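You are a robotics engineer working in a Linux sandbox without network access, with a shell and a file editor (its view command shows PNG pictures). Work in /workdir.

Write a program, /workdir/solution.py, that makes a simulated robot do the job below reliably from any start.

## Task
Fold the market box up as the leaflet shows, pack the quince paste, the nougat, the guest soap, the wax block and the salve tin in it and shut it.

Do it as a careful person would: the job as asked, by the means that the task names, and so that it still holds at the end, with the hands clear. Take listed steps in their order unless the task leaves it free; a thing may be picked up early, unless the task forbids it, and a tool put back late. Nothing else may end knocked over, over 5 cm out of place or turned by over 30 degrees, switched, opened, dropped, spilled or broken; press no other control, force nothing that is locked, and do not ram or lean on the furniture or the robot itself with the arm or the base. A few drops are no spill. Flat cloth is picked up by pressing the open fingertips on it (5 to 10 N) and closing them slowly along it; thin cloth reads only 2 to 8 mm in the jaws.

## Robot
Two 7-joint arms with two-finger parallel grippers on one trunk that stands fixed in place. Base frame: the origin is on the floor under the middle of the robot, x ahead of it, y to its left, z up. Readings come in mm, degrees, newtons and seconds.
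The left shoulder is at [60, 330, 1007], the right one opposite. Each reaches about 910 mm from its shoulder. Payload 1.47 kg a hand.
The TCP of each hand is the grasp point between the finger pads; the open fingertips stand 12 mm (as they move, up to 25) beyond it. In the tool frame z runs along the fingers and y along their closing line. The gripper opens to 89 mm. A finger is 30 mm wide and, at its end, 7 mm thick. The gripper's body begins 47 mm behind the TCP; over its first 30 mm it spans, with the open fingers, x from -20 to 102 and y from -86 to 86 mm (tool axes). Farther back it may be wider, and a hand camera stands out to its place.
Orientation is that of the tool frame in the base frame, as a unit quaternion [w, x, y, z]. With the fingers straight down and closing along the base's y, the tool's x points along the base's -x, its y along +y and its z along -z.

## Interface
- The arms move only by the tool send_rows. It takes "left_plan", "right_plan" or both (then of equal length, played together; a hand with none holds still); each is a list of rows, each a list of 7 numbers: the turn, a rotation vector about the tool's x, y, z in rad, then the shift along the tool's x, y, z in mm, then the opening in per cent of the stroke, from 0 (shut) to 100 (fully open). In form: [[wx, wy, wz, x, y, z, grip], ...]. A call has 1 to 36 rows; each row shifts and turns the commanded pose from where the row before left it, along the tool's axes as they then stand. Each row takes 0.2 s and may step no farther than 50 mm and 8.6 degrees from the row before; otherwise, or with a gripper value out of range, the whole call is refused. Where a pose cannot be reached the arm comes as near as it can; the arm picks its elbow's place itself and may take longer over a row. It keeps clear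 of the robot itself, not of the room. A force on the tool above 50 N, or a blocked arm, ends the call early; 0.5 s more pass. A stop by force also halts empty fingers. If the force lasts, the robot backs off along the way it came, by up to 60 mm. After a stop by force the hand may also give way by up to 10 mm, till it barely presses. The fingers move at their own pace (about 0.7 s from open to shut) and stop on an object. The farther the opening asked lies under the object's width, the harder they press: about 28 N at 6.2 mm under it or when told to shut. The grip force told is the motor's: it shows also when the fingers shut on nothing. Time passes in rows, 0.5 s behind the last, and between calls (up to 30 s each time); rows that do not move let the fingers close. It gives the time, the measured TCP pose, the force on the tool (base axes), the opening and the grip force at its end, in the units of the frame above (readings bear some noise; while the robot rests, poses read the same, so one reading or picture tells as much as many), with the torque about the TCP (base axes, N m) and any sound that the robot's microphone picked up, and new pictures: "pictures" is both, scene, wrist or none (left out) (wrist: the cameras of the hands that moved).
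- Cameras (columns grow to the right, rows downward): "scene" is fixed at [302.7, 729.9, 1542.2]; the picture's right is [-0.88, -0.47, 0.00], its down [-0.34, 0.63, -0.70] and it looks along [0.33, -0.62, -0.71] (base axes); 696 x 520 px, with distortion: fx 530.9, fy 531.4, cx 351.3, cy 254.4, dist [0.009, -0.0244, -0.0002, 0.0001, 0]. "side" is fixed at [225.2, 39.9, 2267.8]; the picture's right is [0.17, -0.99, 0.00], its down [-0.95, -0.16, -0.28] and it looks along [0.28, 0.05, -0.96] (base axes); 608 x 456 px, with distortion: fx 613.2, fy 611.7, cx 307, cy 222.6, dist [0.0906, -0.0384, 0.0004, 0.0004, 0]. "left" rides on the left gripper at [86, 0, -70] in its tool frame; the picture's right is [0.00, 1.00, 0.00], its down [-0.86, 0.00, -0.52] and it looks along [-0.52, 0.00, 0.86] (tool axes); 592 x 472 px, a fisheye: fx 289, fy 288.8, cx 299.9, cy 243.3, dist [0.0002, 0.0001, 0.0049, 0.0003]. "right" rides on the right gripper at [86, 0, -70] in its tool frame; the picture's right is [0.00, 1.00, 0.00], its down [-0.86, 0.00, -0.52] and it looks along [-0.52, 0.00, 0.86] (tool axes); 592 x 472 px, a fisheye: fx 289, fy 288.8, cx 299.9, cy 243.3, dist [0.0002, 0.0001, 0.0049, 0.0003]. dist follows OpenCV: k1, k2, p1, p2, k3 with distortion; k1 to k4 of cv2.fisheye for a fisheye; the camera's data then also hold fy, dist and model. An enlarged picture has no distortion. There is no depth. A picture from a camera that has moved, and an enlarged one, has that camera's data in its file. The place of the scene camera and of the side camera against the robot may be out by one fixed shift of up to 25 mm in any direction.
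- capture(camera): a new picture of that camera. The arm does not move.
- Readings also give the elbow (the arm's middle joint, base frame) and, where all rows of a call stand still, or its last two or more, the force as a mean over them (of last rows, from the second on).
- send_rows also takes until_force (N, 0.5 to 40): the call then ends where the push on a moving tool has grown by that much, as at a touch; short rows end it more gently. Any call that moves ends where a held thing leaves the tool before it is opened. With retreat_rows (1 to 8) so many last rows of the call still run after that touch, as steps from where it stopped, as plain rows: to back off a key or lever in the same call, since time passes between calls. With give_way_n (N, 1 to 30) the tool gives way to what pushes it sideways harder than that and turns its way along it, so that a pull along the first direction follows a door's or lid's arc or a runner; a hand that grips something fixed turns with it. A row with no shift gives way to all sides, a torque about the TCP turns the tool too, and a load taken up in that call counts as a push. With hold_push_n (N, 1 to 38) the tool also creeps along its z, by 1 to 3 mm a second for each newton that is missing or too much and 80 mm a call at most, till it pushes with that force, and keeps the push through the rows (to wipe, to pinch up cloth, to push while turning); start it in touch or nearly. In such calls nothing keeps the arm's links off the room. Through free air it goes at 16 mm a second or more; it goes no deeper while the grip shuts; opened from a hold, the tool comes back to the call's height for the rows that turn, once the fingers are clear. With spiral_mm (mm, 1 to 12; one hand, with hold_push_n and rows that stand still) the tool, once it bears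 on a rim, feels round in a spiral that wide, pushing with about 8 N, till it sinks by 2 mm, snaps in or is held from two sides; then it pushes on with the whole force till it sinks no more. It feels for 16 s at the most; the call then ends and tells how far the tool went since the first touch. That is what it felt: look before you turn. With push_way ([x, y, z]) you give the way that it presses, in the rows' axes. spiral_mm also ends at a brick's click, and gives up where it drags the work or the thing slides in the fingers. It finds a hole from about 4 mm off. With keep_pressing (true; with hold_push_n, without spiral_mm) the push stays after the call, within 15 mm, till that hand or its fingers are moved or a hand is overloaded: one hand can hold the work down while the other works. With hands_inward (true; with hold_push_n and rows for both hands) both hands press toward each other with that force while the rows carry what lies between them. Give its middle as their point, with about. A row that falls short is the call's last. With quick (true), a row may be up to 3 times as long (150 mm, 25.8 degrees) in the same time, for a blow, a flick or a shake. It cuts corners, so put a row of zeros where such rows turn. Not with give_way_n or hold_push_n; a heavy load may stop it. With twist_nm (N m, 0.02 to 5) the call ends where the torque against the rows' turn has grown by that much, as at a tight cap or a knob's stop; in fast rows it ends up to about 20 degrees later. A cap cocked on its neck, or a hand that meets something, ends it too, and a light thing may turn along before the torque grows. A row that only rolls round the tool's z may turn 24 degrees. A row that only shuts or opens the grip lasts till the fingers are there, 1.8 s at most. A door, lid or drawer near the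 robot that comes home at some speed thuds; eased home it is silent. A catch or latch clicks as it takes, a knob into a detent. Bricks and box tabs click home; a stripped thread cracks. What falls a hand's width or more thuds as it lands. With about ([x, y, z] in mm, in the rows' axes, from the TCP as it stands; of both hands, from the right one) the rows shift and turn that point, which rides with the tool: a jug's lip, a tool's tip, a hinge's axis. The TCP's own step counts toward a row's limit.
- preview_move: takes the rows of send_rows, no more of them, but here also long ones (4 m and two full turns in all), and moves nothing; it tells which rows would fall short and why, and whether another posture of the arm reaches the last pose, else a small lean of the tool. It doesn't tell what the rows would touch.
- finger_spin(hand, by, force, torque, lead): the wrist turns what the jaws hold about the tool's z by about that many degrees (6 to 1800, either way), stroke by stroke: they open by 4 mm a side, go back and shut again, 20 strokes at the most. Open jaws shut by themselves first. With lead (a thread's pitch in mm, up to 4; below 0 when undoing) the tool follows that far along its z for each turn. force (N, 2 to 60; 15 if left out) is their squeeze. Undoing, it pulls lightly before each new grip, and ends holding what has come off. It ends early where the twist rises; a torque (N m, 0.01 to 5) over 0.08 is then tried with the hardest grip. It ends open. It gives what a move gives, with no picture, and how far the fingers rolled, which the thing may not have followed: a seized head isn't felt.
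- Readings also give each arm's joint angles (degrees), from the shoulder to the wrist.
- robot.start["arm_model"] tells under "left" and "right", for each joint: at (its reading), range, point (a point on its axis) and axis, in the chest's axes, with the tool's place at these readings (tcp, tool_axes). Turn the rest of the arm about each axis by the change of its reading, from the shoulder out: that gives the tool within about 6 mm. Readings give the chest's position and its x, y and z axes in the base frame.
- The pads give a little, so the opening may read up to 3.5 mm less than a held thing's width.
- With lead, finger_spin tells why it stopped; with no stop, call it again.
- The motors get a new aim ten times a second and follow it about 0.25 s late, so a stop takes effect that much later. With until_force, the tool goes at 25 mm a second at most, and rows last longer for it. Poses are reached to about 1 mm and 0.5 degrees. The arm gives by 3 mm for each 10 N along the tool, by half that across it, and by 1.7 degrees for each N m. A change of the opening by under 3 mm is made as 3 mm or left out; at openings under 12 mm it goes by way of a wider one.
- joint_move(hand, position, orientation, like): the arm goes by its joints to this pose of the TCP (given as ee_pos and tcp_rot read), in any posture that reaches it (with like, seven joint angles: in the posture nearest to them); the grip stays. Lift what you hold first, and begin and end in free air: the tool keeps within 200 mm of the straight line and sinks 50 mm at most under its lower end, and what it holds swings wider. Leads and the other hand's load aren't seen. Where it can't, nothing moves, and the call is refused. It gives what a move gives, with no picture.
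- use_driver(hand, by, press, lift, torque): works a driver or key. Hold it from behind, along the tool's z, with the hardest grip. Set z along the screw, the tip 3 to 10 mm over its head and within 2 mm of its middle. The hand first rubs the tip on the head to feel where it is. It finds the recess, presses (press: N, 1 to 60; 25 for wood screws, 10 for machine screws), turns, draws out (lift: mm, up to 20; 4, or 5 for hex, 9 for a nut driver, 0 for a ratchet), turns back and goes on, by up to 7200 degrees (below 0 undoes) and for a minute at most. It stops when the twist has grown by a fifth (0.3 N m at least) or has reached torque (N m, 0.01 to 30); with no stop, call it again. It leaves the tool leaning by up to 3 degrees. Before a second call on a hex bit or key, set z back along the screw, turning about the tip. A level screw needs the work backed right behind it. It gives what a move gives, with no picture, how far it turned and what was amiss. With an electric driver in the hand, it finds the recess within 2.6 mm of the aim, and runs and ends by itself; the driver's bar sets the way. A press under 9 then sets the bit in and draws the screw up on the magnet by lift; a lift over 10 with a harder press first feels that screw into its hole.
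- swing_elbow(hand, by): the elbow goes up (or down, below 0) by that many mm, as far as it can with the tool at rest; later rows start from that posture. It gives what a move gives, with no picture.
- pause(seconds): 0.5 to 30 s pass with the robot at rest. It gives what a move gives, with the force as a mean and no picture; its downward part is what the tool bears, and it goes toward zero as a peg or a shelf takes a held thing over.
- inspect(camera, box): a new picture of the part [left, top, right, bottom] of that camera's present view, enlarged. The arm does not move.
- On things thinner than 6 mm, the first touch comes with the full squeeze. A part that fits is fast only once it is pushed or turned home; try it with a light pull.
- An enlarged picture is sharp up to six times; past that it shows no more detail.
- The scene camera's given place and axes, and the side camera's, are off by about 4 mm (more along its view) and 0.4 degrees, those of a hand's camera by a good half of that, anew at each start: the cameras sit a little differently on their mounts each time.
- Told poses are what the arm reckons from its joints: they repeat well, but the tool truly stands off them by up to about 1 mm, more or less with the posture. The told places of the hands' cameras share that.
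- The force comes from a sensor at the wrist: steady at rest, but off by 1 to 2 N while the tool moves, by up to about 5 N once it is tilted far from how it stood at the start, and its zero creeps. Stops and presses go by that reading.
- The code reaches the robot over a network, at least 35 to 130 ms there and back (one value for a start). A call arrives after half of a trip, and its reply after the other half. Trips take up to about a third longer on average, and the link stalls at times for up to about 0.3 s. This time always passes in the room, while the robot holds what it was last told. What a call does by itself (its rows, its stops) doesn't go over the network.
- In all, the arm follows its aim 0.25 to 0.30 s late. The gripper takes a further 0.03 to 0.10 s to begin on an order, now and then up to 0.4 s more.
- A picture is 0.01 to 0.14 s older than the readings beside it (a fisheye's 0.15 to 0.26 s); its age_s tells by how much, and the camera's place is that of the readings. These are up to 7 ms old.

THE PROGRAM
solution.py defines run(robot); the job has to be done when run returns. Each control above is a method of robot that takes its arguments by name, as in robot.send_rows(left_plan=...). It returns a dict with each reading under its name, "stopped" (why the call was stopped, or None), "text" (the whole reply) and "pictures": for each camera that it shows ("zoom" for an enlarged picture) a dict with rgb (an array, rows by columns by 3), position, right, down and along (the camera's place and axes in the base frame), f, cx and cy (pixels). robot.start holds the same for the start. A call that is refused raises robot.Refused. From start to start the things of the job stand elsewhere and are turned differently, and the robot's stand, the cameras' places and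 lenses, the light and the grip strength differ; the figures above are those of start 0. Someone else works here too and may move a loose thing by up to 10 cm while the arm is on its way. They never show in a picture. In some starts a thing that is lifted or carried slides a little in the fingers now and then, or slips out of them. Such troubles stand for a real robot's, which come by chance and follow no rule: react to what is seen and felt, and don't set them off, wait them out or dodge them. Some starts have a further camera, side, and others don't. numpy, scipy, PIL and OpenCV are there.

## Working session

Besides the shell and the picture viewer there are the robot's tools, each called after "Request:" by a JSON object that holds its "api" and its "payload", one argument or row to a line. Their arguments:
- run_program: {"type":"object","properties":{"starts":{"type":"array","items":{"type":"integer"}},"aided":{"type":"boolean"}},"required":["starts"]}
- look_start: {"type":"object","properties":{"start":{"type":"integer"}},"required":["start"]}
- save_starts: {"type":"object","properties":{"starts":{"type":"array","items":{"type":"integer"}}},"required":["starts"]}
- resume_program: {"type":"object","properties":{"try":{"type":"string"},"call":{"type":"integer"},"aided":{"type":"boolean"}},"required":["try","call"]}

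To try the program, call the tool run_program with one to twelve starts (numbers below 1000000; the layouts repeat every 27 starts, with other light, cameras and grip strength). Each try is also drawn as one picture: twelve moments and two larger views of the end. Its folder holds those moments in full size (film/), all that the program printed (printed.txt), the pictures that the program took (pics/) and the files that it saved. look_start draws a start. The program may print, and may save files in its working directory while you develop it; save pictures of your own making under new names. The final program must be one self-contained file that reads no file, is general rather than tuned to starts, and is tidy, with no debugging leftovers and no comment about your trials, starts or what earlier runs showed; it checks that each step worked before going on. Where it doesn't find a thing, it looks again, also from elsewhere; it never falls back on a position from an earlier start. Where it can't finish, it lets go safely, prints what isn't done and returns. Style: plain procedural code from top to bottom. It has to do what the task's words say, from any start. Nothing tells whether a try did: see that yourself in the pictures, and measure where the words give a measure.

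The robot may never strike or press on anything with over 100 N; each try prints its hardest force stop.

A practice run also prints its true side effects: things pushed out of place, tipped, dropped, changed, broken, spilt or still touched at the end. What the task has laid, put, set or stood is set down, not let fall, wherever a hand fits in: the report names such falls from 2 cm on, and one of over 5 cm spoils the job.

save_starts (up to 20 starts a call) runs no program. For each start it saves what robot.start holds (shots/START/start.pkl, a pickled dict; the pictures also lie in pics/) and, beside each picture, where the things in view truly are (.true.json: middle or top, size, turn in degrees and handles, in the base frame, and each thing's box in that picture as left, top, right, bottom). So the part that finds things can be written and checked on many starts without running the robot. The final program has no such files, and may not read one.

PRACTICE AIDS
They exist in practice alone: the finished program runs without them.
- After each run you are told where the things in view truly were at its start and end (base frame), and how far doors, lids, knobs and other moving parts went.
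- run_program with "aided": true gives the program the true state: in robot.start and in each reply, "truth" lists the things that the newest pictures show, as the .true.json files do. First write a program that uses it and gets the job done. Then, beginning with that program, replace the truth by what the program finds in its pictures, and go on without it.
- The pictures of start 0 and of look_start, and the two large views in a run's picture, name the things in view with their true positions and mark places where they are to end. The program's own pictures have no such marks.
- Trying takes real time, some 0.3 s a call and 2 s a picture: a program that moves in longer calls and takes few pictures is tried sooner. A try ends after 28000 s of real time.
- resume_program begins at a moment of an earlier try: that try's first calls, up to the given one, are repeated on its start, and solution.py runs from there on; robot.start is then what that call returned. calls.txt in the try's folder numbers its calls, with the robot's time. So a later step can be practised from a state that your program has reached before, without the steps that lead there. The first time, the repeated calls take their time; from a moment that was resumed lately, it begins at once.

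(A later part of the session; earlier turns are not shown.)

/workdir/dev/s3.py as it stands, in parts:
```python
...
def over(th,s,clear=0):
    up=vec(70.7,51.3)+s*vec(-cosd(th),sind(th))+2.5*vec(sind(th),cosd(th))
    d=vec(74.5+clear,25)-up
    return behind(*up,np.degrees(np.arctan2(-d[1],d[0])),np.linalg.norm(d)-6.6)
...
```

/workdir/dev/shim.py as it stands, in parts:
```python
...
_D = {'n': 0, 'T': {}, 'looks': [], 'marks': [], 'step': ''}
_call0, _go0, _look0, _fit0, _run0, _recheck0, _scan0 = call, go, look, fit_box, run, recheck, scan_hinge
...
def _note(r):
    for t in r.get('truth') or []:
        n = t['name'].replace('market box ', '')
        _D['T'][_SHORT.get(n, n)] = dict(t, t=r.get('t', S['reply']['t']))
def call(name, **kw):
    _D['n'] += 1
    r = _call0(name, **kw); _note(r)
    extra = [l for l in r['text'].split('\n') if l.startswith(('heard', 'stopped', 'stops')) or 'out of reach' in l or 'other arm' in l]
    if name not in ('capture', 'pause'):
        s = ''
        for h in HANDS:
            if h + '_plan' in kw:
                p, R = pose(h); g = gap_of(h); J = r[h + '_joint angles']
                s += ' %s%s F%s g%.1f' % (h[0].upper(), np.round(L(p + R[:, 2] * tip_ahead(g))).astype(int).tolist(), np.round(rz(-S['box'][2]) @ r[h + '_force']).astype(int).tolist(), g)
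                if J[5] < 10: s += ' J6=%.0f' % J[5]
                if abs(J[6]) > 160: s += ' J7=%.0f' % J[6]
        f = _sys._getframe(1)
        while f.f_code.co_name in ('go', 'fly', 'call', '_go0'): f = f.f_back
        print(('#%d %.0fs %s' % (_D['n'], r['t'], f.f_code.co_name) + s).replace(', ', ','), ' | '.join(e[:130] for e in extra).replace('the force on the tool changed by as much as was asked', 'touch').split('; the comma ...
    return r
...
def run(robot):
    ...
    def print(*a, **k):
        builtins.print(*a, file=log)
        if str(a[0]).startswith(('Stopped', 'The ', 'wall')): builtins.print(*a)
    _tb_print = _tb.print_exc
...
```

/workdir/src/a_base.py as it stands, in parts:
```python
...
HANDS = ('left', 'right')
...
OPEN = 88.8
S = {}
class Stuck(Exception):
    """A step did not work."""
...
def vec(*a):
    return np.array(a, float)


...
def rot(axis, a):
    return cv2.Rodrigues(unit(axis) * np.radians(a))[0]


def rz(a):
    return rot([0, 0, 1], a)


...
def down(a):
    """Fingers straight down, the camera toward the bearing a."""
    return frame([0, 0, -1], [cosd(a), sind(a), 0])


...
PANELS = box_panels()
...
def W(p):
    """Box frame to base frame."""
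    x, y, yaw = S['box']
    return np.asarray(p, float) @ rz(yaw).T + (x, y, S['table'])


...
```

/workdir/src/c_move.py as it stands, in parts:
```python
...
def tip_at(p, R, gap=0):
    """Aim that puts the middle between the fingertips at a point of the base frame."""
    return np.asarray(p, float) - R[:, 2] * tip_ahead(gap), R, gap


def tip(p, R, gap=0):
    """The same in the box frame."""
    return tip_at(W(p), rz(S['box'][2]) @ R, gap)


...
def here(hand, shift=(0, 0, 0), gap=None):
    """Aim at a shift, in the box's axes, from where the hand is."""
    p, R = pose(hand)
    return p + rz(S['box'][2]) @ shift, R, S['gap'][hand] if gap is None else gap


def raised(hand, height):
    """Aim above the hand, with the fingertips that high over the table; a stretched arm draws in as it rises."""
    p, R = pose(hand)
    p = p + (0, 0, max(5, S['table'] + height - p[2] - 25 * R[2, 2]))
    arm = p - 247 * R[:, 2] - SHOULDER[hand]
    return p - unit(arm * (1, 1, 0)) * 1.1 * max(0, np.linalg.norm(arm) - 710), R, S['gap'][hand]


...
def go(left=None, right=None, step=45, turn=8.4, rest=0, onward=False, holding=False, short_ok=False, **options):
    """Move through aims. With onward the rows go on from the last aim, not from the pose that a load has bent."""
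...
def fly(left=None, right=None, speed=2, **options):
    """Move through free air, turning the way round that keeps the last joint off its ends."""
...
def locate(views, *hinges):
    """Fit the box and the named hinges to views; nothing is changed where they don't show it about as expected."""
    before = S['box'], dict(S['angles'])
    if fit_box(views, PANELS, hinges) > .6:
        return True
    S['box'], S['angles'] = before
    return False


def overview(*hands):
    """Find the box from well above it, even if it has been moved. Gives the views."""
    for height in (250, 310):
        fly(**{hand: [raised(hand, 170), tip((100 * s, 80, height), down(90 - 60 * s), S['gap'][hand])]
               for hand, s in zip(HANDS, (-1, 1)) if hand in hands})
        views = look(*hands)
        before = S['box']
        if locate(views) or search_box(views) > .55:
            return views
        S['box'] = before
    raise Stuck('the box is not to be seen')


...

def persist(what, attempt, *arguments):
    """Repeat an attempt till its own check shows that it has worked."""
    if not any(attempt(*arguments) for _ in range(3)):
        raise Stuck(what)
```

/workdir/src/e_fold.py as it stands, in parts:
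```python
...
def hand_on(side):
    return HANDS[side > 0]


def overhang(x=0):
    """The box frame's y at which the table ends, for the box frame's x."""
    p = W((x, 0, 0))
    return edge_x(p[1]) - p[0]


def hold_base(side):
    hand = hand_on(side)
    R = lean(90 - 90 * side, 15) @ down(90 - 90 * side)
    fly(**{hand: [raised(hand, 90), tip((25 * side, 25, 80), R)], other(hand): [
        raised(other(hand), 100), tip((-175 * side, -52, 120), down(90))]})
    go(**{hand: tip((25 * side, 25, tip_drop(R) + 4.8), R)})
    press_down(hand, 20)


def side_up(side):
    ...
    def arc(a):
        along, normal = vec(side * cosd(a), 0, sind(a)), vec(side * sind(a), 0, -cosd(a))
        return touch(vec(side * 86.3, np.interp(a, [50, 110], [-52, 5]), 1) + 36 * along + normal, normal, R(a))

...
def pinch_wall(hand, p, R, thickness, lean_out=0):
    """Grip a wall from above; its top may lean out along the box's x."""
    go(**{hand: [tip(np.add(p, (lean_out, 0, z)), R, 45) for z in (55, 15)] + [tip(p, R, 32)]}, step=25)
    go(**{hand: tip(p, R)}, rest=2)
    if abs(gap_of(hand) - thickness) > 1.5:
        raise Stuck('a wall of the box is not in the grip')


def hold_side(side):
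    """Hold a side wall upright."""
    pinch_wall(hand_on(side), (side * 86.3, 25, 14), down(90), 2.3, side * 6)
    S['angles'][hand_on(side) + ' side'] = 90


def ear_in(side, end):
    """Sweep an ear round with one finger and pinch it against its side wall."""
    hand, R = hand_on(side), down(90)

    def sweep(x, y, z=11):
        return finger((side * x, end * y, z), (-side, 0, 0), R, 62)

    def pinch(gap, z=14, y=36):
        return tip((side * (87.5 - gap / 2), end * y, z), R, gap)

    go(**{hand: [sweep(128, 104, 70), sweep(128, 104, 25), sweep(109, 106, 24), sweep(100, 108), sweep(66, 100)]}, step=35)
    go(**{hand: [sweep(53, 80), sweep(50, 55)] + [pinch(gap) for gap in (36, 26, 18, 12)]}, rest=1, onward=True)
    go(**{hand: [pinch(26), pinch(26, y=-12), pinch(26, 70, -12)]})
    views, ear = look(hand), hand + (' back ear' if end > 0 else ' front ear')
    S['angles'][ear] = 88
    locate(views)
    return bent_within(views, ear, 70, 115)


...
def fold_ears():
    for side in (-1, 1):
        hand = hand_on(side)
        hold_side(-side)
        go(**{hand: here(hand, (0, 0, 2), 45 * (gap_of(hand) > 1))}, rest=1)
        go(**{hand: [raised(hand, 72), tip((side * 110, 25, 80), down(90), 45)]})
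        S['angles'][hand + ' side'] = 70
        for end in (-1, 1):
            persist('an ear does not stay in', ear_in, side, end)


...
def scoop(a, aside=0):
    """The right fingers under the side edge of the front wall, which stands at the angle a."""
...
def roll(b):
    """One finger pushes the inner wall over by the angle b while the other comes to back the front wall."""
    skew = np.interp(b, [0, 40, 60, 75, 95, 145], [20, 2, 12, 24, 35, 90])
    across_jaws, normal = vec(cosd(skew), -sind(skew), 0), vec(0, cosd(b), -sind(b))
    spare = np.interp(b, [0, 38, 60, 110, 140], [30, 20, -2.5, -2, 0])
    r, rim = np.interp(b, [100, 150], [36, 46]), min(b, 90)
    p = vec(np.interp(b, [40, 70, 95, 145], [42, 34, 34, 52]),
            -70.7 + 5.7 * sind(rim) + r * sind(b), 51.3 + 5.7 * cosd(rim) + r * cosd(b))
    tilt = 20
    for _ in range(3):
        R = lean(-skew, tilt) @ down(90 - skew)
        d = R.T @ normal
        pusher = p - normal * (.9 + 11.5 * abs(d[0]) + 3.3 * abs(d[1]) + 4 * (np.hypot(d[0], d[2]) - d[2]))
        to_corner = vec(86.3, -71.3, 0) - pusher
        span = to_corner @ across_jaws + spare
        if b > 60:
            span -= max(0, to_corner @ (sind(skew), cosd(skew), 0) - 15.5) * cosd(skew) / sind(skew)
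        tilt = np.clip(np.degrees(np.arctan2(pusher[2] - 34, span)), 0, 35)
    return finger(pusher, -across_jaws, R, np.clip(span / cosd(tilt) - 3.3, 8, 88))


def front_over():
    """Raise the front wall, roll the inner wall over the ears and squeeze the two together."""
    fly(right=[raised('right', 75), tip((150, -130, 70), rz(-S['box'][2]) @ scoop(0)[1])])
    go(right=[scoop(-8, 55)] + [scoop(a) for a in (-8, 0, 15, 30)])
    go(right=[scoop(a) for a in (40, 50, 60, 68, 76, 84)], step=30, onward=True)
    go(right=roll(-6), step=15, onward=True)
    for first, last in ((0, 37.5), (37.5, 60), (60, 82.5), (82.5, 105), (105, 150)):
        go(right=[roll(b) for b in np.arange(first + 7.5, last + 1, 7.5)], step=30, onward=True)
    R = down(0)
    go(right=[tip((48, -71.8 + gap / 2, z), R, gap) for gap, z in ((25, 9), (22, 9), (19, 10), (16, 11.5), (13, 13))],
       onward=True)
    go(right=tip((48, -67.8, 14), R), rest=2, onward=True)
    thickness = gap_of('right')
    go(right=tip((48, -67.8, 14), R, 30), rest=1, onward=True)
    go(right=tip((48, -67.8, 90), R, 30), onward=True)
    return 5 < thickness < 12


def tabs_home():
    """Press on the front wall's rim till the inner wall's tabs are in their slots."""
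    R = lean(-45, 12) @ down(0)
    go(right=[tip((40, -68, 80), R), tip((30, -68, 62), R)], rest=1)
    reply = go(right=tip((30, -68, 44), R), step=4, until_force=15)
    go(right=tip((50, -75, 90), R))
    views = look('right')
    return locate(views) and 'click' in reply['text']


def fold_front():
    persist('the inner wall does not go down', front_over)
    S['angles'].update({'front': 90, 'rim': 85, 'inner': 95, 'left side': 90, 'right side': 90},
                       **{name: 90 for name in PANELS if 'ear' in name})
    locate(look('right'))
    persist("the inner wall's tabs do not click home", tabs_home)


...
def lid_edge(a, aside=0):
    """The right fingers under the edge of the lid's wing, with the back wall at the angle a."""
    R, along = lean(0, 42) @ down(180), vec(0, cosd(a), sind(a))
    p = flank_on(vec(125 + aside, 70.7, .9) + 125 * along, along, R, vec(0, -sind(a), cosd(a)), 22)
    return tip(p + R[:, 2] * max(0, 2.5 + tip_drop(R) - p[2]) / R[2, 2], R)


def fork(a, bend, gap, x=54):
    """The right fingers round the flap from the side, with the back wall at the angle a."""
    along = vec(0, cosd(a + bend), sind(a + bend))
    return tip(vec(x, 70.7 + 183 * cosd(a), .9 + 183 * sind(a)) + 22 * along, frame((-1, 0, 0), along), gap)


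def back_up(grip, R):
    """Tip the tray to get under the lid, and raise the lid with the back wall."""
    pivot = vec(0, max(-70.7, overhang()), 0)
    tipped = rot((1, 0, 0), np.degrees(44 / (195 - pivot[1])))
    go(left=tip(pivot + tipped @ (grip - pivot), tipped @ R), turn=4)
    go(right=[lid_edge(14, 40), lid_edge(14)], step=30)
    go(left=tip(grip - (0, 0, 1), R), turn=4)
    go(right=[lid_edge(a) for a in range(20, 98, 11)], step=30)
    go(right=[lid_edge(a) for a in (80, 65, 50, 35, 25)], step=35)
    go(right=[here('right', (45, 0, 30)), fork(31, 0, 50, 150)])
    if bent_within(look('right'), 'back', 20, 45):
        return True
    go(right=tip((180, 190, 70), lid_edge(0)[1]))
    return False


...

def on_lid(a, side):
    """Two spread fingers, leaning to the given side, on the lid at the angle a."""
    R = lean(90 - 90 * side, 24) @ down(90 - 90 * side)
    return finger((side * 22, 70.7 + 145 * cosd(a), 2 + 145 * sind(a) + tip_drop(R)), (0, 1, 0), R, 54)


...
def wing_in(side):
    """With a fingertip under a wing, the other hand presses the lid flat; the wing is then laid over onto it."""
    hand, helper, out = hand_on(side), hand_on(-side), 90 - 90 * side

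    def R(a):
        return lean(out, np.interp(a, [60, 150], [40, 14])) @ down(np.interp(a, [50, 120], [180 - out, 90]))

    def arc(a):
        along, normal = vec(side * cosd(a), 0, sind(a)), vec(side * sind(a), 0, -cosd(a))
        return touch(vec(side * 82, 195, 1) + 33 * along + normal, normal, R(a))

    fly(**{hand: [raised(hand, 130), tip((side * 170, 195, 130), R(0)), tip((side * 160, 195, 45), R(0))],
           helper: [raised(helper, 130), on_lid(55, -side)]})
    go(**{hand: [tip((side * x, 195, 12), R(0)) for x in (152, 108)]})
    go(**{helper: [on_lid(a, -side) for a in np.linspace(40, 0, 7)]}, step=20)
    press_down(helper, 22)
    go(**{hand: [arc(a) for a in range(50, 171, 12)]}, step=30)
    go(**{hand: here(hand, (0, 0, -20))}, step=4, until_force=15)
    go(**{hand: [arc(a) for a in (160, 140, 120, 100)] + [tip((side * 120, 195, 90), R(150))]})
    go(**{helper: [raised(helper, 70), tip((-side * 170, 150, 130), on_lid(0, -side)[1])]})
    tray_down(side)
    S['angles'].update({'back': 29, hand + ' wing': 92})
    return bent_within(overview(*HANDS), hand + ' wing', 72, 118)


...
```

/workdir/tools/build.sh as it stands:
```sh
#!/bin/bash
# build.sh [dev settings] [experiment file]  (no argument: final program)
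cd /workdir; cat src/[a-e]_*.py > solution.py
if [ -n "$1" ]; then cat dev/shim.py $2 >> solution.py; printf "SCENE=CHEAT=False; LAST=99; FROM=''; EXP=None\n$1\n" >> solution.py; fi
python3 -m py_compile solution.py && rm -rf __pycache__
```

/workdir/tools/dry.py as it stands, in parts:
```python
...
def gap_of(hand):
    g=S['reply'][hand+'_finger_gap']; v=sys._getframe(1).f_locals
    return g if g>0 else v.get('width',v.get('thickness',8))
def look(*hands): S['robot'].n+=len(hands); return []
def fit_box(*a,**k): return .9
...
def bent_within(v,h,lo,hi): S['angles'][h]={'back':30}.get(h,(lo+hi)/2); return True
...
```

```bash
cd /workdir && python3 - <<'E'
import re
def sub(f,a,b,n=1):
    s=open(f).read(); assert s.count(a)>=1,(f,a); 
    if n==1: assert s.count(a)==1,(f,a,s.count(a))
    open(f,'w').write(s.replace(a,b))
c='src/c_move.py'; e='src/e_fold.py'
sub(c,'''    before = S['box'], dict(S['angles'])
    if fit_box(views, PANELS, hinges) > .6:
        return True
    S['box'], S['angles'] = before
    return False
''','''    before = S['box'], S['angles']
    for reaches in ((8, 4, 2.5, 2), (24, 16, 12, 8, 4, 2.5, 2)):
        S['angles'] = dict(before[1])
        if fit_box(views, PANELS, hinges, reaches) > .6:
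            return True
        S['box'], S['angles'] = before
    return False
''')
sub(c,'''def persist(what, attempt, *arguments):
    """Repeat an attempt till its own check shows that it has worked."""
    if not any(attempt(*arguments) for _ in range(3)):
        raise Stuck(what)
''','''def holds(hand):
    return S['gap'][hand] == 0 and gap_of(hand) > 1


def let_go(hand):
    """Open the hand if it grips something, and lift it over the walls."""
    if holds(hand):
        go(**{hand: here(hand, gap=min(gap_of(hand) + 30, OPEN))}, rest=1)
        if hand + ' side' in S['angles'] and S['angles'].get('inner', 0) < 80:
            S['angles'][hand + ' side'] = 70
    go(**{hand: raised(hand, 72)})


def persist(what, attempt, *arguments):
    """Repeat an attempt till its own check shows that it has worked, looking afresh before each repeat."""
    for turn in range(3):
        try:
            if turn:
                let_go('right')
                let_go('left')
                overview(*HANDS)
            if attempt(*arguments):
                return
        except Stuck as trouble:
            print('A try was broken off: %s.' % trouble)
    raise Stuck(what)
''')
sub(e,"np.interp(a, [50, 110], [-52, 5]), 1)","np.interp(a, [64, 112], [entry, 5]), 1)")
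sub(e,'''    locate(views)
    return bent_within(views, hand + ' side', 55, 100)''','''    return locate(views) and bent_within(views, hand + ' side', 55, 100)''')
sub(e,'''    pinch_wall(hand_on(side), (side * 86.3, 25, 14), down(90), 2.3, side * 6)
    S['angles'][hand_on(side) + ' side'] = 90
''','''    hand = hand_on(side)
    if not holds(hand):
        fly(**{hand: [raised(hand, 72), tip((side * 92, 25, 75), down(90), 45)]})
        pinch_wall(hand, (side * 86.3, 25, 14), down(90), 2.3, side * 6)
    S['angles'][hand + ' side'] = 90
''')
sub(e,'''    go(**{hand: [sweep(128, 104, 70), sweep(128, 104, 25),''','''    hold_side(-side)
    let_go(hand)
    fly(**{hand: sweep(128, 104, 75)})
    go(**{hand: [sweep(128, 104, 25),''')
sub(e,'''    locate(views)
    return bent_within(views, ear, 70, 115)''','''    return locate(views) and bent_within(views, ear, 70, 115)''')
sub(e,'''        hand = hand_on(side)
        hold_side(-side)
        go(**{hand: here(hand, (0, 0, 2), 45 * (gap_of(hand) > 1))}, rest=1)
        go(**{hand: [raised(hand, 72), tip((side * 110, 25, 80), down(90), 45)]})
        S['angles'][hand + ' side'] = 70
        for end''','''        for end''')
sub(e,"[0, 40, 60, 75, 95, 145], [20, 2, 12, 24, 35, 90]","[0, 40, 60, 68, 75, 90, 145], [20, 2, 12, 15, 30, 55, 90]")
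sub(e,"[0, 38, 60, 110, 140], [30, 20, -2.5, -2, 0]","[0, 38, 60, 68, 75, 90, 100, 110, 140], [30, 20, -2, -1, 5, 4, -1, -2, 0]")
sub(e,'''    fly(right=[raised('right', 75), tip((150, -130, 70), rz(-S['box'][2]) @ scoop(0)[1])])
''','''    hold_side(-1)
    fly(right=[raised('right', 75), tip_at(W((150, -130, 70)), scoop(0)[1])])
    S['angles'].update(front=47, rim=45, inner=25)
''')
sub(e,'''    for first, last in ((0, 37.5), (37.5, 60), (60, 82.5), (82.5, 105), (105, 150)):
        go(right=[roll(b) for b in np.arange(first + 7.5, last + 1, 7.5)], step=30, onward=True)
''','''    free = vec(*S['reply']['right_force'])
    for first, last in ((0, 37.5), (37.5, 60), (60, 82.5), (82.5, 105), (105, 120), (120, 150)):
        go(right=[roll(b) for b in np.arange(first + 7.5, last + 1, 7.5)], step=30, onward=True)
        if np.linalg.norm(S['reply']['right_force'] - free) > 14:
            go(right=here('right', (0, 0, 10), 80), rest=1)
            return False
''')
sub(e,'''    return 5 < thickness < 12
''','''    if not 6 < thickness < 10.5:
        return False
    S['angles'].update({'front': 90, 'rim': 85, 'inner': 95, 'left side': 90, 'right side': 90},
                       **{name: 90 for name in PANELS if 'ear' in name})
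    return locate(look('right'))
''')
sub(e,'''    persist('the inner wall does not go down', front_over)
    S['angles'].update({'front': 90, 'rim': 85, 'inner': 95, 'left side': 90, 'right side': 90},
                       **{name: 90 for name in PANELS if 'ear' in name})
    locate(look('right'))
''','''    persist('the inner wall does not go down', front_over)
''')
sub(e,'''    go(right=[tip((40, -68, 80), R), tip((30, -68, 62), R)], rest=1)
''','''    hold_side(-1)
    fly(right=tip((40, -68, 80), R))
    go(right=tip((30, -68, 62), R), rest=1)
''')
s=open(e).read()
a=s.index('def back_up(grip, R):'); b=s.index('def on_lid(')
s=s[:a]+'''TRAY_GRIP = vec(-86.3, 0, 24), down(-90)


def hold_tray():
    """Hold the tray by its left wall, with the right hand waiting beside the lid."""
    grip, R = TRAY_GRIP
    if not holds('left'):
        fly(left=tip(grip + (0, 0, 55), R, 45), right=[raised('right', 120), tip_at(W((180, 190, 70)), lid_edge(0)[1])])
        if not locate(look(*HANDS)):
            raise Stuck('the tray is not where it was folded')
        pinch_wall('left', grip, R, 2.3)


def back_up():
    """Tip the tray to get under the lid, and raise the lid with the back wall."""
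    hold_tray()
    grip, R = TRAY_GRIP
    pivot = vec(0, max(-70.7, overhang()), 0)
    tipped = rot((1, 0, 0), np.degrees(44 / (195 - pivot[1])))
    go(left=tip(pivot + tipped @ (grip - pivot), tipped @ R), turn=4)
    go(right=[lid_edge(14, 40), lid_edge(14)], step=30)
    go(left=tip(grip - (0, 0, 1), R), turn=4)
    go(right=[lid_edge(a) for a in range(20, 98, 11)], step=30)
    go(right=[lid_edge(a) for a in (80, 65, 50, 35, 25)], step=35)
    go(right=[here('right', (45, 0, 30)), fork(31, 0, 50, 150)])
    return bent_within(look('right'), 'back', 20, 45)


def fold_back():
    let_go('left')
    persist('the back wall does not stay up', back_up)


def flap_in():
    """Take the flap between the right fingers and twist it over."""
    hold_tray()
    rest = S['angles']['back']
    go(right=[fork(rest, 0, 50, 150), fork(rest, 0, 50), fork(34, 0, 20), fork(38, 0, 5)], rest=2)
    go(right=[fork(38, bend, 5) for bend in range(8, 100, 8)], short_ok=True)
    go(right=[fork(34, 70, 20), fork(rest, 50, 40), fork(rest, 50, 40, 150)])
    go(right=fork(rest, 44, 60, 170))
    return bent_within(look('right'), 'flap', 30, 75)


def fold_flap():
    persist("the lid's flap does not stay in", flap_in)
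    go(left=here('left', gap=40), right=tip_at(W((190, 190, 150)), lid_edge(0)[1]), rest=1)


'''+s[b:]
s=s.replace("tip((-side * 170, 150, 130), on_lid(0, -side)[1])","tip_at(W((-side * 170, 150, 130)), on_lid(0, -side)[1])")
open(e,'w').write(s)
h='dev/shim.py'
sub(h,"    r = _call0(name, **kw); _note(r)\n","""    q0 = {h: S['reply'][h + '_joint angles'] for h in HANDS}
    r = _call0(name, **kw); _note(r)
    if name not in ('capture', 'pause'):
        with open('calls.pkl', 'ab') as f_: _pk.dump((_D['n'], name, kw, q0, {k: v for k, v in r.items() if k not in ('pictures', 'truth')}), f_)
""")
sub(h,"                if J[5] < 10: s += ' J6=%.0f' % J[5]\n","                if J[5] < 10: s += ' J6=%.0f' % J[5]\n                if abs(J[0]) > 140: s += ' J1=%.0f' % J[0]\n")
sub(h,"('Stopped', 'The ', 'wall')","('Stopped', 'The ', 'wall', 'A try')")
E
grep -n ")\[1\])" src/*.py; python3 tools/dry.py 0 9
```

```text
src/e_fold.py:139:    fly(right=[raised('right', 75), tip_at(W((150, -130, 70)), scoop(0)[1])])
src/e_fold.py:203:        fly(left=tip(grip + (0, 0, 55), R, 45), right=[raised('right', 120), tip_at(W((180, 190, 70)), lid_edge(0)[1])])
src/e_fold.py:242:    go(left=here('left', gap=40), right=tip_at(W((190, 190, 150)), lid_edge(0)[1]), rest=1)
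src/e_fold.py:280:    go(**{helper: [raised(helper, 70), tip_at(W((-side * 170, 150, 130)), on_lid(0, -side)[1])]})
0 The box is folded, packed and shut.
   calls 250 t 341 {}
9 The box is folded, packed and shut.
   calls 281 t 370 {'flap_inr': 719}
```

```bash
cd /workdir && tools/build.sh "SCENE=True"
```

```text
(no output)
```

Request:
{"api": "run_program", "payload": {
  "starts": [0,2,4,9,13,20],
  "aided": true
}}

```text
start 0: the program ran to its end; ended at 482 s after 308 calls; force stops 0; side effects: none; picture: runs/051_start0/film.png
truly, at the start (base frame, mm): market box middle [598.0, 13.0, 741.0], turned -31.0 degrees; quince paste middle [572.0, -224.0, 750.0], turned 167.0 degrees; market box inside top [599.0, 14.0, 742.0], turned -31.0 degrees; nougat middle [752.0, -178.0, 750.0], turned -158.0 degrees; guest soap middle [674.0, -334.0, 750.0], turned 112.0 degrees; wax block middle [673.0, 368.0, 750.0], turned 31.0 degrees; salve tin middle [662.0, 502.0, 750.0], turned 63.0 degrees; market box left side middle [503.0, 71.0, 741.0], turned to -0.0 degrees (shut 90.0, open 0.0); market box left back ear middle [553.0, 152.0, 741.0], turned to 0.0 degrees (shut 90.0, open 0.0); market box left front ear middle [452.0, -12.0, 741.0], turned to -0.0 degrees (shut 90.0, open 0.0); market box left lid wing middle [611.0, 229.0, 741.0], turned to 0.0 degrees (shut 90.0, open 0.0); market box back wall middle [648.0, 95.0, 741.0], turned to -0.0 degrees (shut 90.0, open 0.0); market box front wall middle [548.0, -69.0, 741.0], turned to -0.0 degrees (shut 90.0, open 0.0); market box lid middle [696.0, 173.0, 741.0], turned to 0.0 degrees (shut 90.0, open 0.0); market box wall top middle [533.0, -93.0, 741.0], turned to -0.0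 degrees (shut 90.0, open 0.0); market box inner wall middle [519.0, -117.0, 741.0], turned to -0.0 degrees (shut 90.0, open 0.0)
truly, at the end (base frame, mm): market box middle [523.0, -23.0, 741.0], turned 0.0 degrees; quince paste middle [562.0, -52.0, 752.0], turned 0.0 degrees; market box inside top [523.0, -21.0, 742.0], turned 0.0 degrees; nougat middle [485.0, -55.0, 752.0], turned 3.0 degrees; guest soap middle [519.0, 7.0, 752.0], turned -90.0 degrees; wax block middle [474.0, 2.0, 752.0], turned 58.0 degrees; salve tin middle [577.0, 0.0, 752.0], turned 42.0 degrees; market box wall top middle [523.0, -91.0, 792.0], turned to 84.4 degrees (shut 90.0, open 0.0); market box left front ear middle [466.0, -90.0, 766.0], turned to 89.6 degrees (shut 90.0, open 0.0); market box front wall middle [523.0, -94.0, 767.0], turned to 89.5 degrees (shut 90.0, open 0.0); market box inner wall middle [523.0, -87.0, 767.0], turned to 94.8 degrees (shut 90.0, open 0.0); market box lid flap middle [523.0, -84.0, 769.0], turned to 89.1 degrees (shut 90.0, open 0.0); market box right front ear middle [580.0, -91.0, 767.0], turned to 89.6 degrees (shut 90.0, open 0.0); market box left back ear middle [465.0, 45.0, 766.0], turned to 89.8 degrees (shut 90.0, open 0.0); market box back wall middle [524.0, 48.0, 767.0], turned to 89.6 degrees (shut 90.0, open 0.0); market box left lid wing middle [442.0, -21.0, 772.0], turned to 92.5 degrees (shut 90.0, open 0.0)
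truly, parts that move: market box left side turns from 90 (shut) to 0 (open) degrees: -0 at the start, -0 to 138.9 on the way, 90 at the end; market box left back ear turns from 90 (shut) to 0 (open) degrees: 0 at the start, -5.2 to 169.4 on the way, 89.8 at the end; market box left front ear turns from 90 (shut) to 0 (open) degrees: -0 at the start, -5.2 to 170.1 on the way, 89.6 at the end; market box left lid wing turns from 90 (shut) to 0 (open) degrees: 0 at the start, 0 to 172 on the way, 92.5 at the end; market box back wall turns from 90 (shut) to 0 (open) degrees: -0 at the start, -1.8 to 90.5 on the way, 89.6 at the end; market box front wall turns from 90 (shut) to 0 (open) degrees: -0 at the start, -0.8 to 91.1 on the way, 89.5 at the end; market box lid turns from 90 (shut) to 0 (open) degrees: 0 at the start, -0.7 to 91 on the way, 91 at the end; market box wall top turns from 90 (shut) to 0 (open) degrees: -0 at the start, -0.1 to 99.5 on the way, 84.4 at the end
The box is folded, packed and shut.
wall 1443 sim 482

start 2: the program ran to its end; ended at 61 s after 34 calls; force stops 0; side effects: none; picture: runs/051_start2/film.png
truly, at the start (base frame, mm): market box middle [583.0, 140.0, 741.0], turned 143.0 degrees; quince paste middle [482.0, -309.0, 750.0], turned 31.0 degrees; market box inside top [582.0, 139.0, 742.0], turned 143.0 degrees; nougat middle [602.0, -261.0, 750.0], turned -73.0 degrees; guest soap middle [681.0, -291.0, 750.0], turned -156.0 degrees; wax block middle [498.0, 378.0, 750.0], turned -94.0 degrees; salve tin middle [556.0, 549.0, 750.0], turned -21.0 degrees; market box lid flap middle [419.0, -80.0, 741.0], turned to 0.0 degrees (shut 90.0, open 0.0); market box right front ear middle [552.0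, 284.0, 741.0], turned to -0.0 degrees (shut 90.0, open 0.0); market box left lid wing middle [550.0, -74.0, 741.0], turned to 0.0 degrees (shut 90.0, open 0.0); market box right side middle [494.0, 207.0, 741.0], turned to 0.0 degrees (shut 90.0, open 0.0); market box lid middle [471.0, -10.0, 741.0], turned to -0.0 degrees (shut 90.0, open 0.0); market box right lid wing middle [388.0, 48.0, 741.0], turned to 0.0 degrees (shut 90.0, open 0.0); market box right back ear middle [437.0, 130.0, 741.0], turned to 0.0 degrees (shut 90.0, open 0.0); market box front wall middle [641.0, 217.0, 741.0], turned to -0.0 degrees (shut 90.0, open 0.0); market box wall top middle [658.0, 239.0, 741.0], turned to -0.0 degrees (shut 90.0, open 0.0)
truly, at the end (base frame, mm): market box middle [514.0, 103.0, 741.0], turned -149.0 degrees; quince paste middle [482.0, -309.0, 750.0], turned 31.0 degrees; market box inside top [514.0, 102.0, 743.0], turned -149.0 degrees; nougat middle [602.0, -261.0, 750.0], turned -73.0 degrees; guest soap middle [681.0, -291.0, 750.0], turned -156.0 degrees; wax block middle [498.0, 378.0, 750.0], turned -94.0 degrees; salve tin middle [556.0, 549.0, 750.0], turned -21.0 degrees; market box left back ear middle [658.0, 80.0, 741.0], turned to -0.1 degrees (shut 90.0, open 0.0); market box left lid wing middle [700.0, -7.0, 741.0], turned to 0.1 degrees (shut 90.0, open 0.0); market box left side middle [609.0, 161.0, 741.0], turned to 0.1 degrees (shut 90.0, open 0.0); market box back wall middle [564.0, 21.0, 741.0], turned to -0.2 degrees (shut 90.0, open 0.0); market box lid middle [611.0, -57.0, 741.0], turned to 0.1 degrees (shut 90.0, open 0.0); box leaflet middle [914.0, 97.0, 873.0], turned -82.0 degrees; market box lid flap middle [656.0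, -131.0, 741.0], turned to 0.0 degrees (shut 90.0, open 0.0); market box left front ear middle [558.0, 244.0, 741.0], turned to 0.4 degrees (shut 90.0, open 0.0); market box right lid wing middle [526.0, -112.0, 741.0], turned to -0.1 degrees (shut 90.0, open 0.0)
truly, parts that move: market box lid flap turns from 90 (shut) to 0 (open) degrees: 0 at the start, 0 to 0 on the way, 0 at the end; market box right front ear turns from 90 (shut) to 0 (open) degrees: -0 at the start, -7.7 to -0 on the way, -0.7 at the end; market box left lid wing turns from 90 (shut) to 0 (open) degrees: 0 at the start, 0 to 0.1 on the way, 0.1 at the end; market box right side turns from 90 (shut) to 0 (open) degrees: 0 at the start, -3.6 to 0 on the way, -0.1 at the end; market box lid turns from 90 (shut) to 0 (open) degrees: -0 at the start, -0.3 to 0.2 on the way, 0.1 at the end; market box right lid wing turns from 90 (shut) to 0 (open) degrees: 0 at the start, -0.1 to 0 on the way, -0.1 at the end; market box right back ear turns from 90 (shut) to 0 (open) degrees: 0 at the start, 0 to 0 on the way, 0 at the end; market box front wall turns from 90 (shut) to 0 (open) degrees: -0 at the start, -0 to 0.2 on the way, 0 at the end
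Stopped: left hand out of reach, approached as far as the arm can: row 5 (row 5: joint 1 at its end (1 is at the shoulder); short by 9.0 mm and 0.0 degrees). Not done: bringing the blank to the table's edge, folding up the side walls, folding in the ears, folding and locking the front wall, folding up the back wall, folding the lid's flap, folding the lid's wings, setting the box back on the table, packing the goods, shutting the box.
The left hand could not be lifted clear: left hand out of reach, approached as far as the arm can: row 1 (row 1: joint 1 at its end (1 is at the shoulder); short by 29.0 mm and 0.0 degrees)
wall 179 sim 61

start 4: the program ran to its end; ended at 135 s after 75 calls; force stops 2, the hardest at 50 N; side effects: none; picture: runs/051_start4/film.png
truly, at the start (base frame, mm): market box middle [500.0, 12.0, 741.0], turned -22.0 degrees; quince paste middle [724.0, -295.0, 750.0], turned 87.0 degrees; market box inside top [501.0, 14.0, 742.0], turned -22.0 degrees; nougat middle [466.0, -339.0, 750.0], turned 140.0 degrees; guest soap middle [578.0, -221.0, 750.0], turned 100.0 degrees; wax block middle [705.0, 308.0, 750.0], turned -176.0 degrees; salve tin middle [568.0, 497.0, 750.0], turned -128.0 degrees; market box left back ear middle [433.0, 143.0, 741.0], turned to 0.0 degrees (shut 90.0, open 0.0); market box left lid wing middle [478.0, 227.0, 741.0], turned to 0.0 degrees (shut 90.0, open 0.0); market box inner wall middle [443.0, -128.0, 741.0], turned to -0.0 degrees (shut 90.0, open 0.0); market box wall top middle [453.0, -103.0, 741.0], turned to -0.0 degrees (shut 90.0, open 0.0); market box front wall middle [464.0, -77.0, 741.0], turned to -0.0 degrees (shut 90.0, open 0.0); market box left side middle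 [397.0, 54.0, 741.0], turned to -0.0 degrees (shut 90.0, open 0.0); market box back wall middle [536.0, 101.0, 741.0], turned to -0.0 degrees (shut 90.0, open 0.0); market box lid middle [571.0, 186.0, 741.0], turned to 0.0 degrees (shut 90.0, open 0.0); market box right front ear middle [567.0, -120.0, 741.0], turned to -0.0 degrees (shut 90.0, open 0.0)
truly, at the end (base frame, mm): market box middle [448.0, 16.0, 741.0], turned -119.0 degrees; quince paste middle [724.0, -295.0, 750.0], turned 87.0 degrees; market box inside top [449.0, 16.0, 743.0], turned -119.0 degrees; nougat middle [466.0, -339.0, 750.0], turned 140.0 degrees; guest soap middle [572.0, -236.0, 750.0], turned 98.0 degrees; wax block middle [705.0, 308.0, 750.0], turned -176.0 degrees; salve tin middle [568.0, 497.0, 750.0], turned -128.0 degrees; market box left front ear middle [415.0, 138.0, 774.0], turned to 46.5 degrees (shut 90.0, open 0.0); market box right back ear middle [478.0, -127.0, 742.0], turned to 0.4 degrees (shut 90.0, open 0.0); market box right lid wing middle [566.0, -165.0, 741.0], turned to 0.1 degrees (shut 90.0, open 0.0); market box left side middle [499.0, 108.0, 758.0], turned to 42.1 degrees (shut 90.0, open 0.0); market box right side middle [394.0, -82.0, 741.0], turned to 0.2 degrees (shut 90.0, open 0.0); market box inner wall middle [315.0, 90.0, 741.0], turned to -0.0 degrees (shut 90.0, open 0.0); market box wall top middle [339.0, 76.0, 741.0], turned to 0.3 degrees (shut 90.0, open 0.0); market box front wall middle [364.0, 63.0, 741.0], turned to 0.0 degrees (shut 90.0, open 0.0); market box left back ear middle [582.0, 62.0, 758.0], turned to 0.0 degrees (shut 90.0, open 0.0)
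truly, parts that move: market box left back ear turns from 90 (shut) to 0 (open) degrees: 0 at the start, -0.3 to 0.1 on the way, 0 at the end; market box left lid wing turns from 90 (shut) to 0 (open) degrees: 0 at the start, -0.1 to 0 on the way, 0 at the end; market box inner wall turns from 90 (shut) to 0 (open) degrees: -0 at the start, -0 to -0 on the way, -0 at the end; market box wall top turns from 90 (shut) to 0 (open) degrees: -0 at the start, -0.1 to 0.3 on the way, 0.3 at the end; market box front wall turns from 90 (shut) to 0 (open) degrees: -0 at the start, -0.1 to -0 on the way, 0 at the end; market box left side turns from 90 (shut) to 0 (open) degrees: -0 at the start, -0 to 52.2 on the way, 42.1 at the end; market box back wall turns from 90 (shut) to 0 (open) degrees: -0 at the start, -0.2 to 0.1 on the way, 0 at the end; market box lid turns from 90 (shut) to 0 (open) degrees: 0 at the start, 0 to 0.1 on the way, -0 at the end
A try was broken off: stopped in row 4 (left hand): the force on the tool passed its limit at 50 N (the readings are from after the stop); the commanded pose is now the measured one.
A try was broken off: stopped in row 4 (left hand): the force on the tool passed its limit at 50 N (the readings are from after the stop); the commanded pose is now the measured one.
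Stopped: a side wall does not stay up. Not done: folding up the side walls, folding in the ears, folding and locking the front wall, folding up the back wall, folding the lid's flap, folding the lid's wings, setting the box back on the table, packing the goods, shutting the box.
wall 409 sim 135

start 9: the program ran to its end; ended at 341 s after 219 calls; force stops 0; side effects: none; picture: runs/051_start9/film.png
truly, at the start (base frame, mm): market box middle [629.0, 61.0, 741.0], turned 12.0 degrees; quince paste middle [844.0, -217.0, 750.0], turned -97.0 degrees; market box inside top [628.0, 62.0, 742.0], turned 12.0 degrees; nougat middle [632.0, -215.0, 750.0], turned 166.0 degrees; guest soap middle [762.0, -254.0, 750.0], turned 81.0 degrees; wax block middle [677.0, 453.0, 750.0], turned 51.0 degrees; salve tin middle [782.0, 305.0, 750.0], turned 178.0 degrees; market box left lid wing middle [490.0, 226.0, 741.0], turned to 0.0 degrees (shut 90.0, open 0.0); market box left back ear middle [500.0, 131.0, 741.0], turned to 0.0 degrees (shut 90.0, open 0.0); market box lid middle [589.0, 244.0, 741.0], turned to -0.0 degrees (shut 90.0, open 0.0); market box lid flap middle [571.0, 329.0, 741.0], turned to 0.0 degrees (shut 90.0, open 0.0); market box back wall middle [609.0, 155.0, 741.0], turned to -0.0 degrees (shut 90.0, open 0.0); market box left side middle [519.0, 37.0, 741.0], turned to -0.0 degrees (shut 90.0, open 0.0); market box right lid wing middle [688.0, 268.0, 741.0], turned to 0.0 degrees (shut 90.0, open 0.0)
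truly, at the end (base frame, mm): market box middle [532.0, 0.0, 741.0], turned -91.0 degrees; quince paste middle [844.0, -217.0, 750.0], turned -97.0 degrees; market box inside top [534.0, 0.0, 742.0], turned -91.0 degrees; nougat middle [656.0, -247.0, 750.0], turned -172.0 degrees; guest soap middle [762.0, -254.0, 750.0], turned 81.0 degrees; wax block middle [677.0, 453.0, 750.0], turned 51.0 degrees; salve tin middle [782.0, 305.0, 750.0], turned 178.0 degrees; market box right side middle [531.0, -87.0, 767.0], turned to 88.9 degrees (shut 90.0, open 0.0); market box left side middle [534.0, 86.0, 767.0], turned to 91.5 degrees (shut 90.0, open 0.0); market box left front ear middle [465.0, 58.0, 766.0], turned to 89.6 degrees (shut 90.0, open 0.0); market box right front ear middle [463.0, -56.0, 767.0], turned to 89.7 degrees (shut 90.0, open 0.0); market box right back ear middle [599.0, -60.0, 767.0], turned to 90.1 degrees (shut 90.0, open 0.0); market box wall top middle [464.0, 1.0, 792.0], turned to 84.2 degrees (shut 90.0, open 0.0); market box right lid wing middle [699.0, -104.0, 811.0], turned to 1.1 degrees (shut 90.0, open 0.0); market box left back ear middle [601.0, 57.0, 766.0], turned to 90.0 degrees (shut 90.0, open 0.0); market box left lid wing middle [703.0, 99.0, 810.0], turned to 0.8 degrees (shut 90.0, open 0.0)
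truly, parts that move: market box left lid wing turns from 90 (shut) to 0 (open) degrees: 0 at the start, -0.1 to 1.4 on the way, 0.8 at the end; market box left back ear turns from 90 (shut) to 0 (open) degrees: 0 at the start, -4.7 to 168.9 on the way, 90 at the end; market box lid turns from 90 (shut) to 0 (open) degrees: -0 at the start, -0.6 to 4 on the way, -0.2 at the end; market box lid flap turns from 90 (shut) to 0 (open) degrees: 0 at the start, 0 to 0 on the way, 0 at the end; market box back wall turns from 90 (shut) to 0 (open) degrees: -0 at the start, -1.8 to 90.5 on the way, 35.2 at the end; market box left side turns from 90 (shut) to 0 (open) degrees: -0 at the start, -0 to 138.5 on the way, 91.5 at the end; market box right lid wing turns from 90 (shut) to 0 (open) degrees: 0 at the start, -0.1 to 9.5 on the way, 1.1 at the end; market box inner wall turns from 90 (shut) to 0 (open) degrees: -0 at the start, -0 to 108.8 on the way, 95 at the end
A try was broken off: right hand out of reach, approached as far as the arm can: row 7 (row 7: the arm is stretched; short by 6.0 mm and 6.0 degrees).
A try was broken off: right hand out of reach, approached as far as the arm can: row 7 (row 7: the arm is stretched; short by 5.0 mm and 3.0 degrees).
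A try was broken off: right hand out of reach, approached as far as the arm can: row 8 (row 8: the arm is stretched; short by 6.0 mm and 6.0 degrees).
Stopped: the back wall does not stay up. Not done: folding up the back wall, folding the lid's flap, folding the lid's wings, setting the box back on the table, packing the goods, shutting the box.
wall 1035 sim 341

start 13: the program ran to its end; ended at 287 s after 181 calls; force stops 0; side effects: none; picture: runs/051_start13/film.png
truly, at the start (base frame, mm): market box middle [608.0, 203.0, 741.0], turned -160.0 degrees; quince paste middle [596.0, -115.0, 750.0], turned -62.0 degrees; market box inside top [609.0, 201.0, 742.0], turned -160.0 degrees; nougat middle [637.0, -267.0, 750.0], turned -175.0 degrees; guest soap middle [739.0, -149.0, 750.0], turned 56.0 degrees; wax block middle [732.0, 422.0, 750.0], turned -2.0 degrees; salve tin middle [575.0, 580.0, 750.0], turned 56.0 degrees; market box inner wall middle [556.0, 345.0, 741.0], turned to -0.0 degrees (shut 90.0, open 0.0); market box wall top middle [565.0, 319.0, 741.0], turned to -0.0 degrees (shut 90.0, open 0.0); market box front wall middle [575.0, 293.0, 741.0], turned to -0.0 degrees (shut 90.0, open 0.0); market box right front ear middle [470.0, 255.0, 741.0], turned to -0.0 degrees (shut 90.0, open 0.0); market box left front ear middle [679.0, 332.0, 741.0], turned to -0.0 degrees (shut 90.0, open 0.0); market box right side middle [503.0, 164.0, 741.0], turned to 0.0 degrees (shut 90.0, open 0.0); market box right lid wing middle [579.0, -11.0, 741.0], turned to 0.0 degrees (shut 90.0, open 0.0); market box right back ear middle [537.0, 75.0, 741.0], turned to 0.0 degrees (shut 90.0, open 0.0); market box left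 side middle [713.0, 241.0, 741.0], turned to -0.0 degrees (shut 90.0, open 0.0)
truly, at the end (base frame, mm): market box middle [480.0, 98.0, 741.0], turned -92.0 degrees; quince paste middle [597.0, -151.0, 750.0], turned -72.0 degrees; market box inside top [482.0, 98.0, 742.0], turned -92.0 degrees; nougat middle [637.0, -267.0, 750.0], turned -175.0 degrees; guest soap middle [739.0, -149.0, 750.0], turned 56.0 degrees; wax block middle [732.0, 422.0, 750.0], turned -2.0 degrees; salve tin middle [575.0, 580.0, 750.0], turned 56.0 degrees; market box left side middle [484.0, 184.0, 767.0], turned to 90.6 degrees (shut 90.0, open 0.0); market box left front ear middle [415.0, 158.0, 766.0], turned to 89.6 degrees (shut 90.0, open 0.0); market box wall top middle [412.0, 101.0, 792.0], turned to 84.3 degrees (shut 90.0, open 0.0); market box left back ear middle [551.0, 153.0, 766.0], turned to 88.6 degrees (shut 90.0, open 0.0); market box left lid wing middle [660.0, 192.0, 799.0], turned to 1.3 degrees (shut 90.0, open 0.0); market box inner wall middle [416.0, 101.0, 767.0], turned to 94.8 degrees (shut 90.0, open 0.0); market box front wall middle [409.0, 101.0, 767.0], turned to 89.5 degrees (shut 90.0, open 0.0); market box back wall middle [573.0, 94.0, 754.0], turned to 29.2 degrees (shut 90.0, open 0.0); market box right front ear middle [410.0, 43.0, 767.0], turned to 89.6 degrees (shut 90.0, open 0.0)
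truly, parts that move: market box inner wall turns from 90 (shut) to 0 (open) degrees: -0 at the start, -0 to 108.2 on the way, 94.8 at the end; market box wall top turns from 90 (shut) to 0 (open) degrees: -0 at the start, -0 to 99.7 on the way, 84.3 at the end; market box front wall turns from 90 (shut) to 0 (open) degrees: -0 at the start, -0.6 to 91.1 on the way, 89.5 at the end; market box right front ear turns from 90 (shut) to 0 (open) degrees: -0 at the start, -6.2 to 170.9 on the way, 89.6 at the end; market box left front ear turns from 90 (shut) to 0 (open) degrees: -0 at the start, -4.2 to 170.4 on the way, 89.6 at the end; market box right side turns from 90 (shut) to 0 (open) degrees: 0 at the start, 0 to 139.4 on the way, 88.9 at the end; market box right lid wing turns from 90 (shut) to 0 (open) degrees: 0 at the start, 0 to 9.8 on the way, 1.1 at the end; market box right back ear turns from 90 (shut) to 0 (open) degrees: 0 at the start, -6.1 to 170.5 on the way, 87.6 at the end
A try was broken off: the box is not to be seen.
Stopped: the lid's flap does not stay in. Not done: folding the lid's flap, folding the lid's wings, setting the box back on the table, packing the goods, shutting the box.
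wall 887 sim 287

start 20: the program ran to its end; ended at 365 s after 239 calls; force stops 0; side effects: none; picture: runs/051_start20/film.png
truly, at the start (base frame, mm): market box middle [619.0, -78.0, 741.0], turned 4.0 degrees; quince paste middle [655.0, -290.0, 750.0], turned -158.0 degrees; market box inside top [619.0, -76.0, 742.0], turned 4.0 degrees; nougat middle [726.0, -388.0, 750.0], turned 97.0 degrees; guest soap middle [780.0, -294.0, 750.0], turned -112.0 degrees; wax block middle [674.0, 285.0, 750.0], turned 173.0 degrees; salve tin middle [833.0, 276.0, 750.0], turned 157.0 degrees
truly, at the end (base frame, mm): market box middle [536.0, -4.0, 741.0], turned -89.0 degrees; quince paste middle [629.0, -321.0, 750.0], turned -179.0 degrees; market box inside top [538.0, -4.0, 742.0], turned -89.0 degrees; nougat middle [726.0, -388.0, 750.0], turned 97.0 degrees; guest soap middle [780.0, -294.0, 750.0], turned -112.0 degrees; wax block middle [680.0, 400.0, 750.0], turned -173.0 degrees; salve tin middle [833.0, 276.0, 750.0], turned 157.0 degrees; market box right side middle [538.0, -91.0, 767.0], turned to 88.9 degrees (shut 90.0, open 0.0); market box left side middle [535.0, 81.0, 767.0], turned to 91.5 degrees (shut 90.0, open 0.0); market box right front ear middle [469.0, -63.0, 767.0], turned to 89.6 degrees (shut 90.0, open 0.0); market box left front ear middle [467.0, 51.0, 766.0], turned to 89.6 degrees (shut 90.0, open 0.0); market box wall top middle [468.0, -6.0, 792.0], turned to 84.1 degrees (shut 90.0, open 0.0); market box right back ear middle [606.0, -62.0, 767.0], turned to 87.7 degrees (shut 90.0, open 0.0); market box left lid wing middle [703.0, 100.0, 811.0], turned to 1.1 degrees (shut 90.0, open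 0.0); market box left back ear middle [603.0, 55.0, 766.0], turned to 90.4 degrees (shut 90.0, open 0.0); market box right lid wing middle [706.0, -103.0, 811.0], turned to 0.8 degrees (shut 90.0, open 0.0)
truly, parts that move: market box inner wall turns from 90 (shut) to 0 (open) degrees: -0 at the start, -0.3 to 107.9 on the way, 95.1 at the end; market box wall top turns from 90 (shut) to 0 (open) degrees: -0 at the start, -0.2 to 100.2 on the way, 84.1 at the end; market box lid flap turns from 90 (shut) to 0 (open) degrees: 0 at the start, 0 to 0.1 on the way, 0.1 at the end; market box front wall turns from 90 (shut) to 0 (open) degrees: -0 at the start, -0.7 to 90.8 on the way, 89.5 at the end; market box lid turns from 90 (shut) to 0 (open) degrees: 0 at the start, -0.6 to 3.5 on the way, -0.2 at the end; market box left front ear turns from 90 (shut) to 0 (open) degrees: -0 at the start, -7 to 168.8 on the way, 89.6 at the end; market box left side turns from 90 (shut) to 0 (open) degrees: -0 at the start, -1.1 to 137.7 on the way, 91.5 at the end; market box right lid wing turns from 90 (shut) to 0 (open) degrees: 0 at the start, 0 to 8.9 on the way, 0.8 at the end
A try was broken off: right hand out of reach, approached as far as the arm can: row 6 (row 6: the arm is stretched; short by 3.0 mm and 3.0 degrees).
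A try was broken off: right hand out of reach, approached as far as the arm can: row 6 (row 6: the arm is stretched; short by 4.0 mm and 2.0 degrees).
A try was broken off: right hand out of reach, approached as far as the arm can: row 6 (row 6: the arm is stretched; short by 5.0 mm and 3.0 degrees).
Stopped: the back wall does not stay up. Not done: folding up the back wall, folding the lid's flap, folding the lid's wings, setting the box back on the table, packing the goods, shutting the box.
wall 1144 sim 365
```

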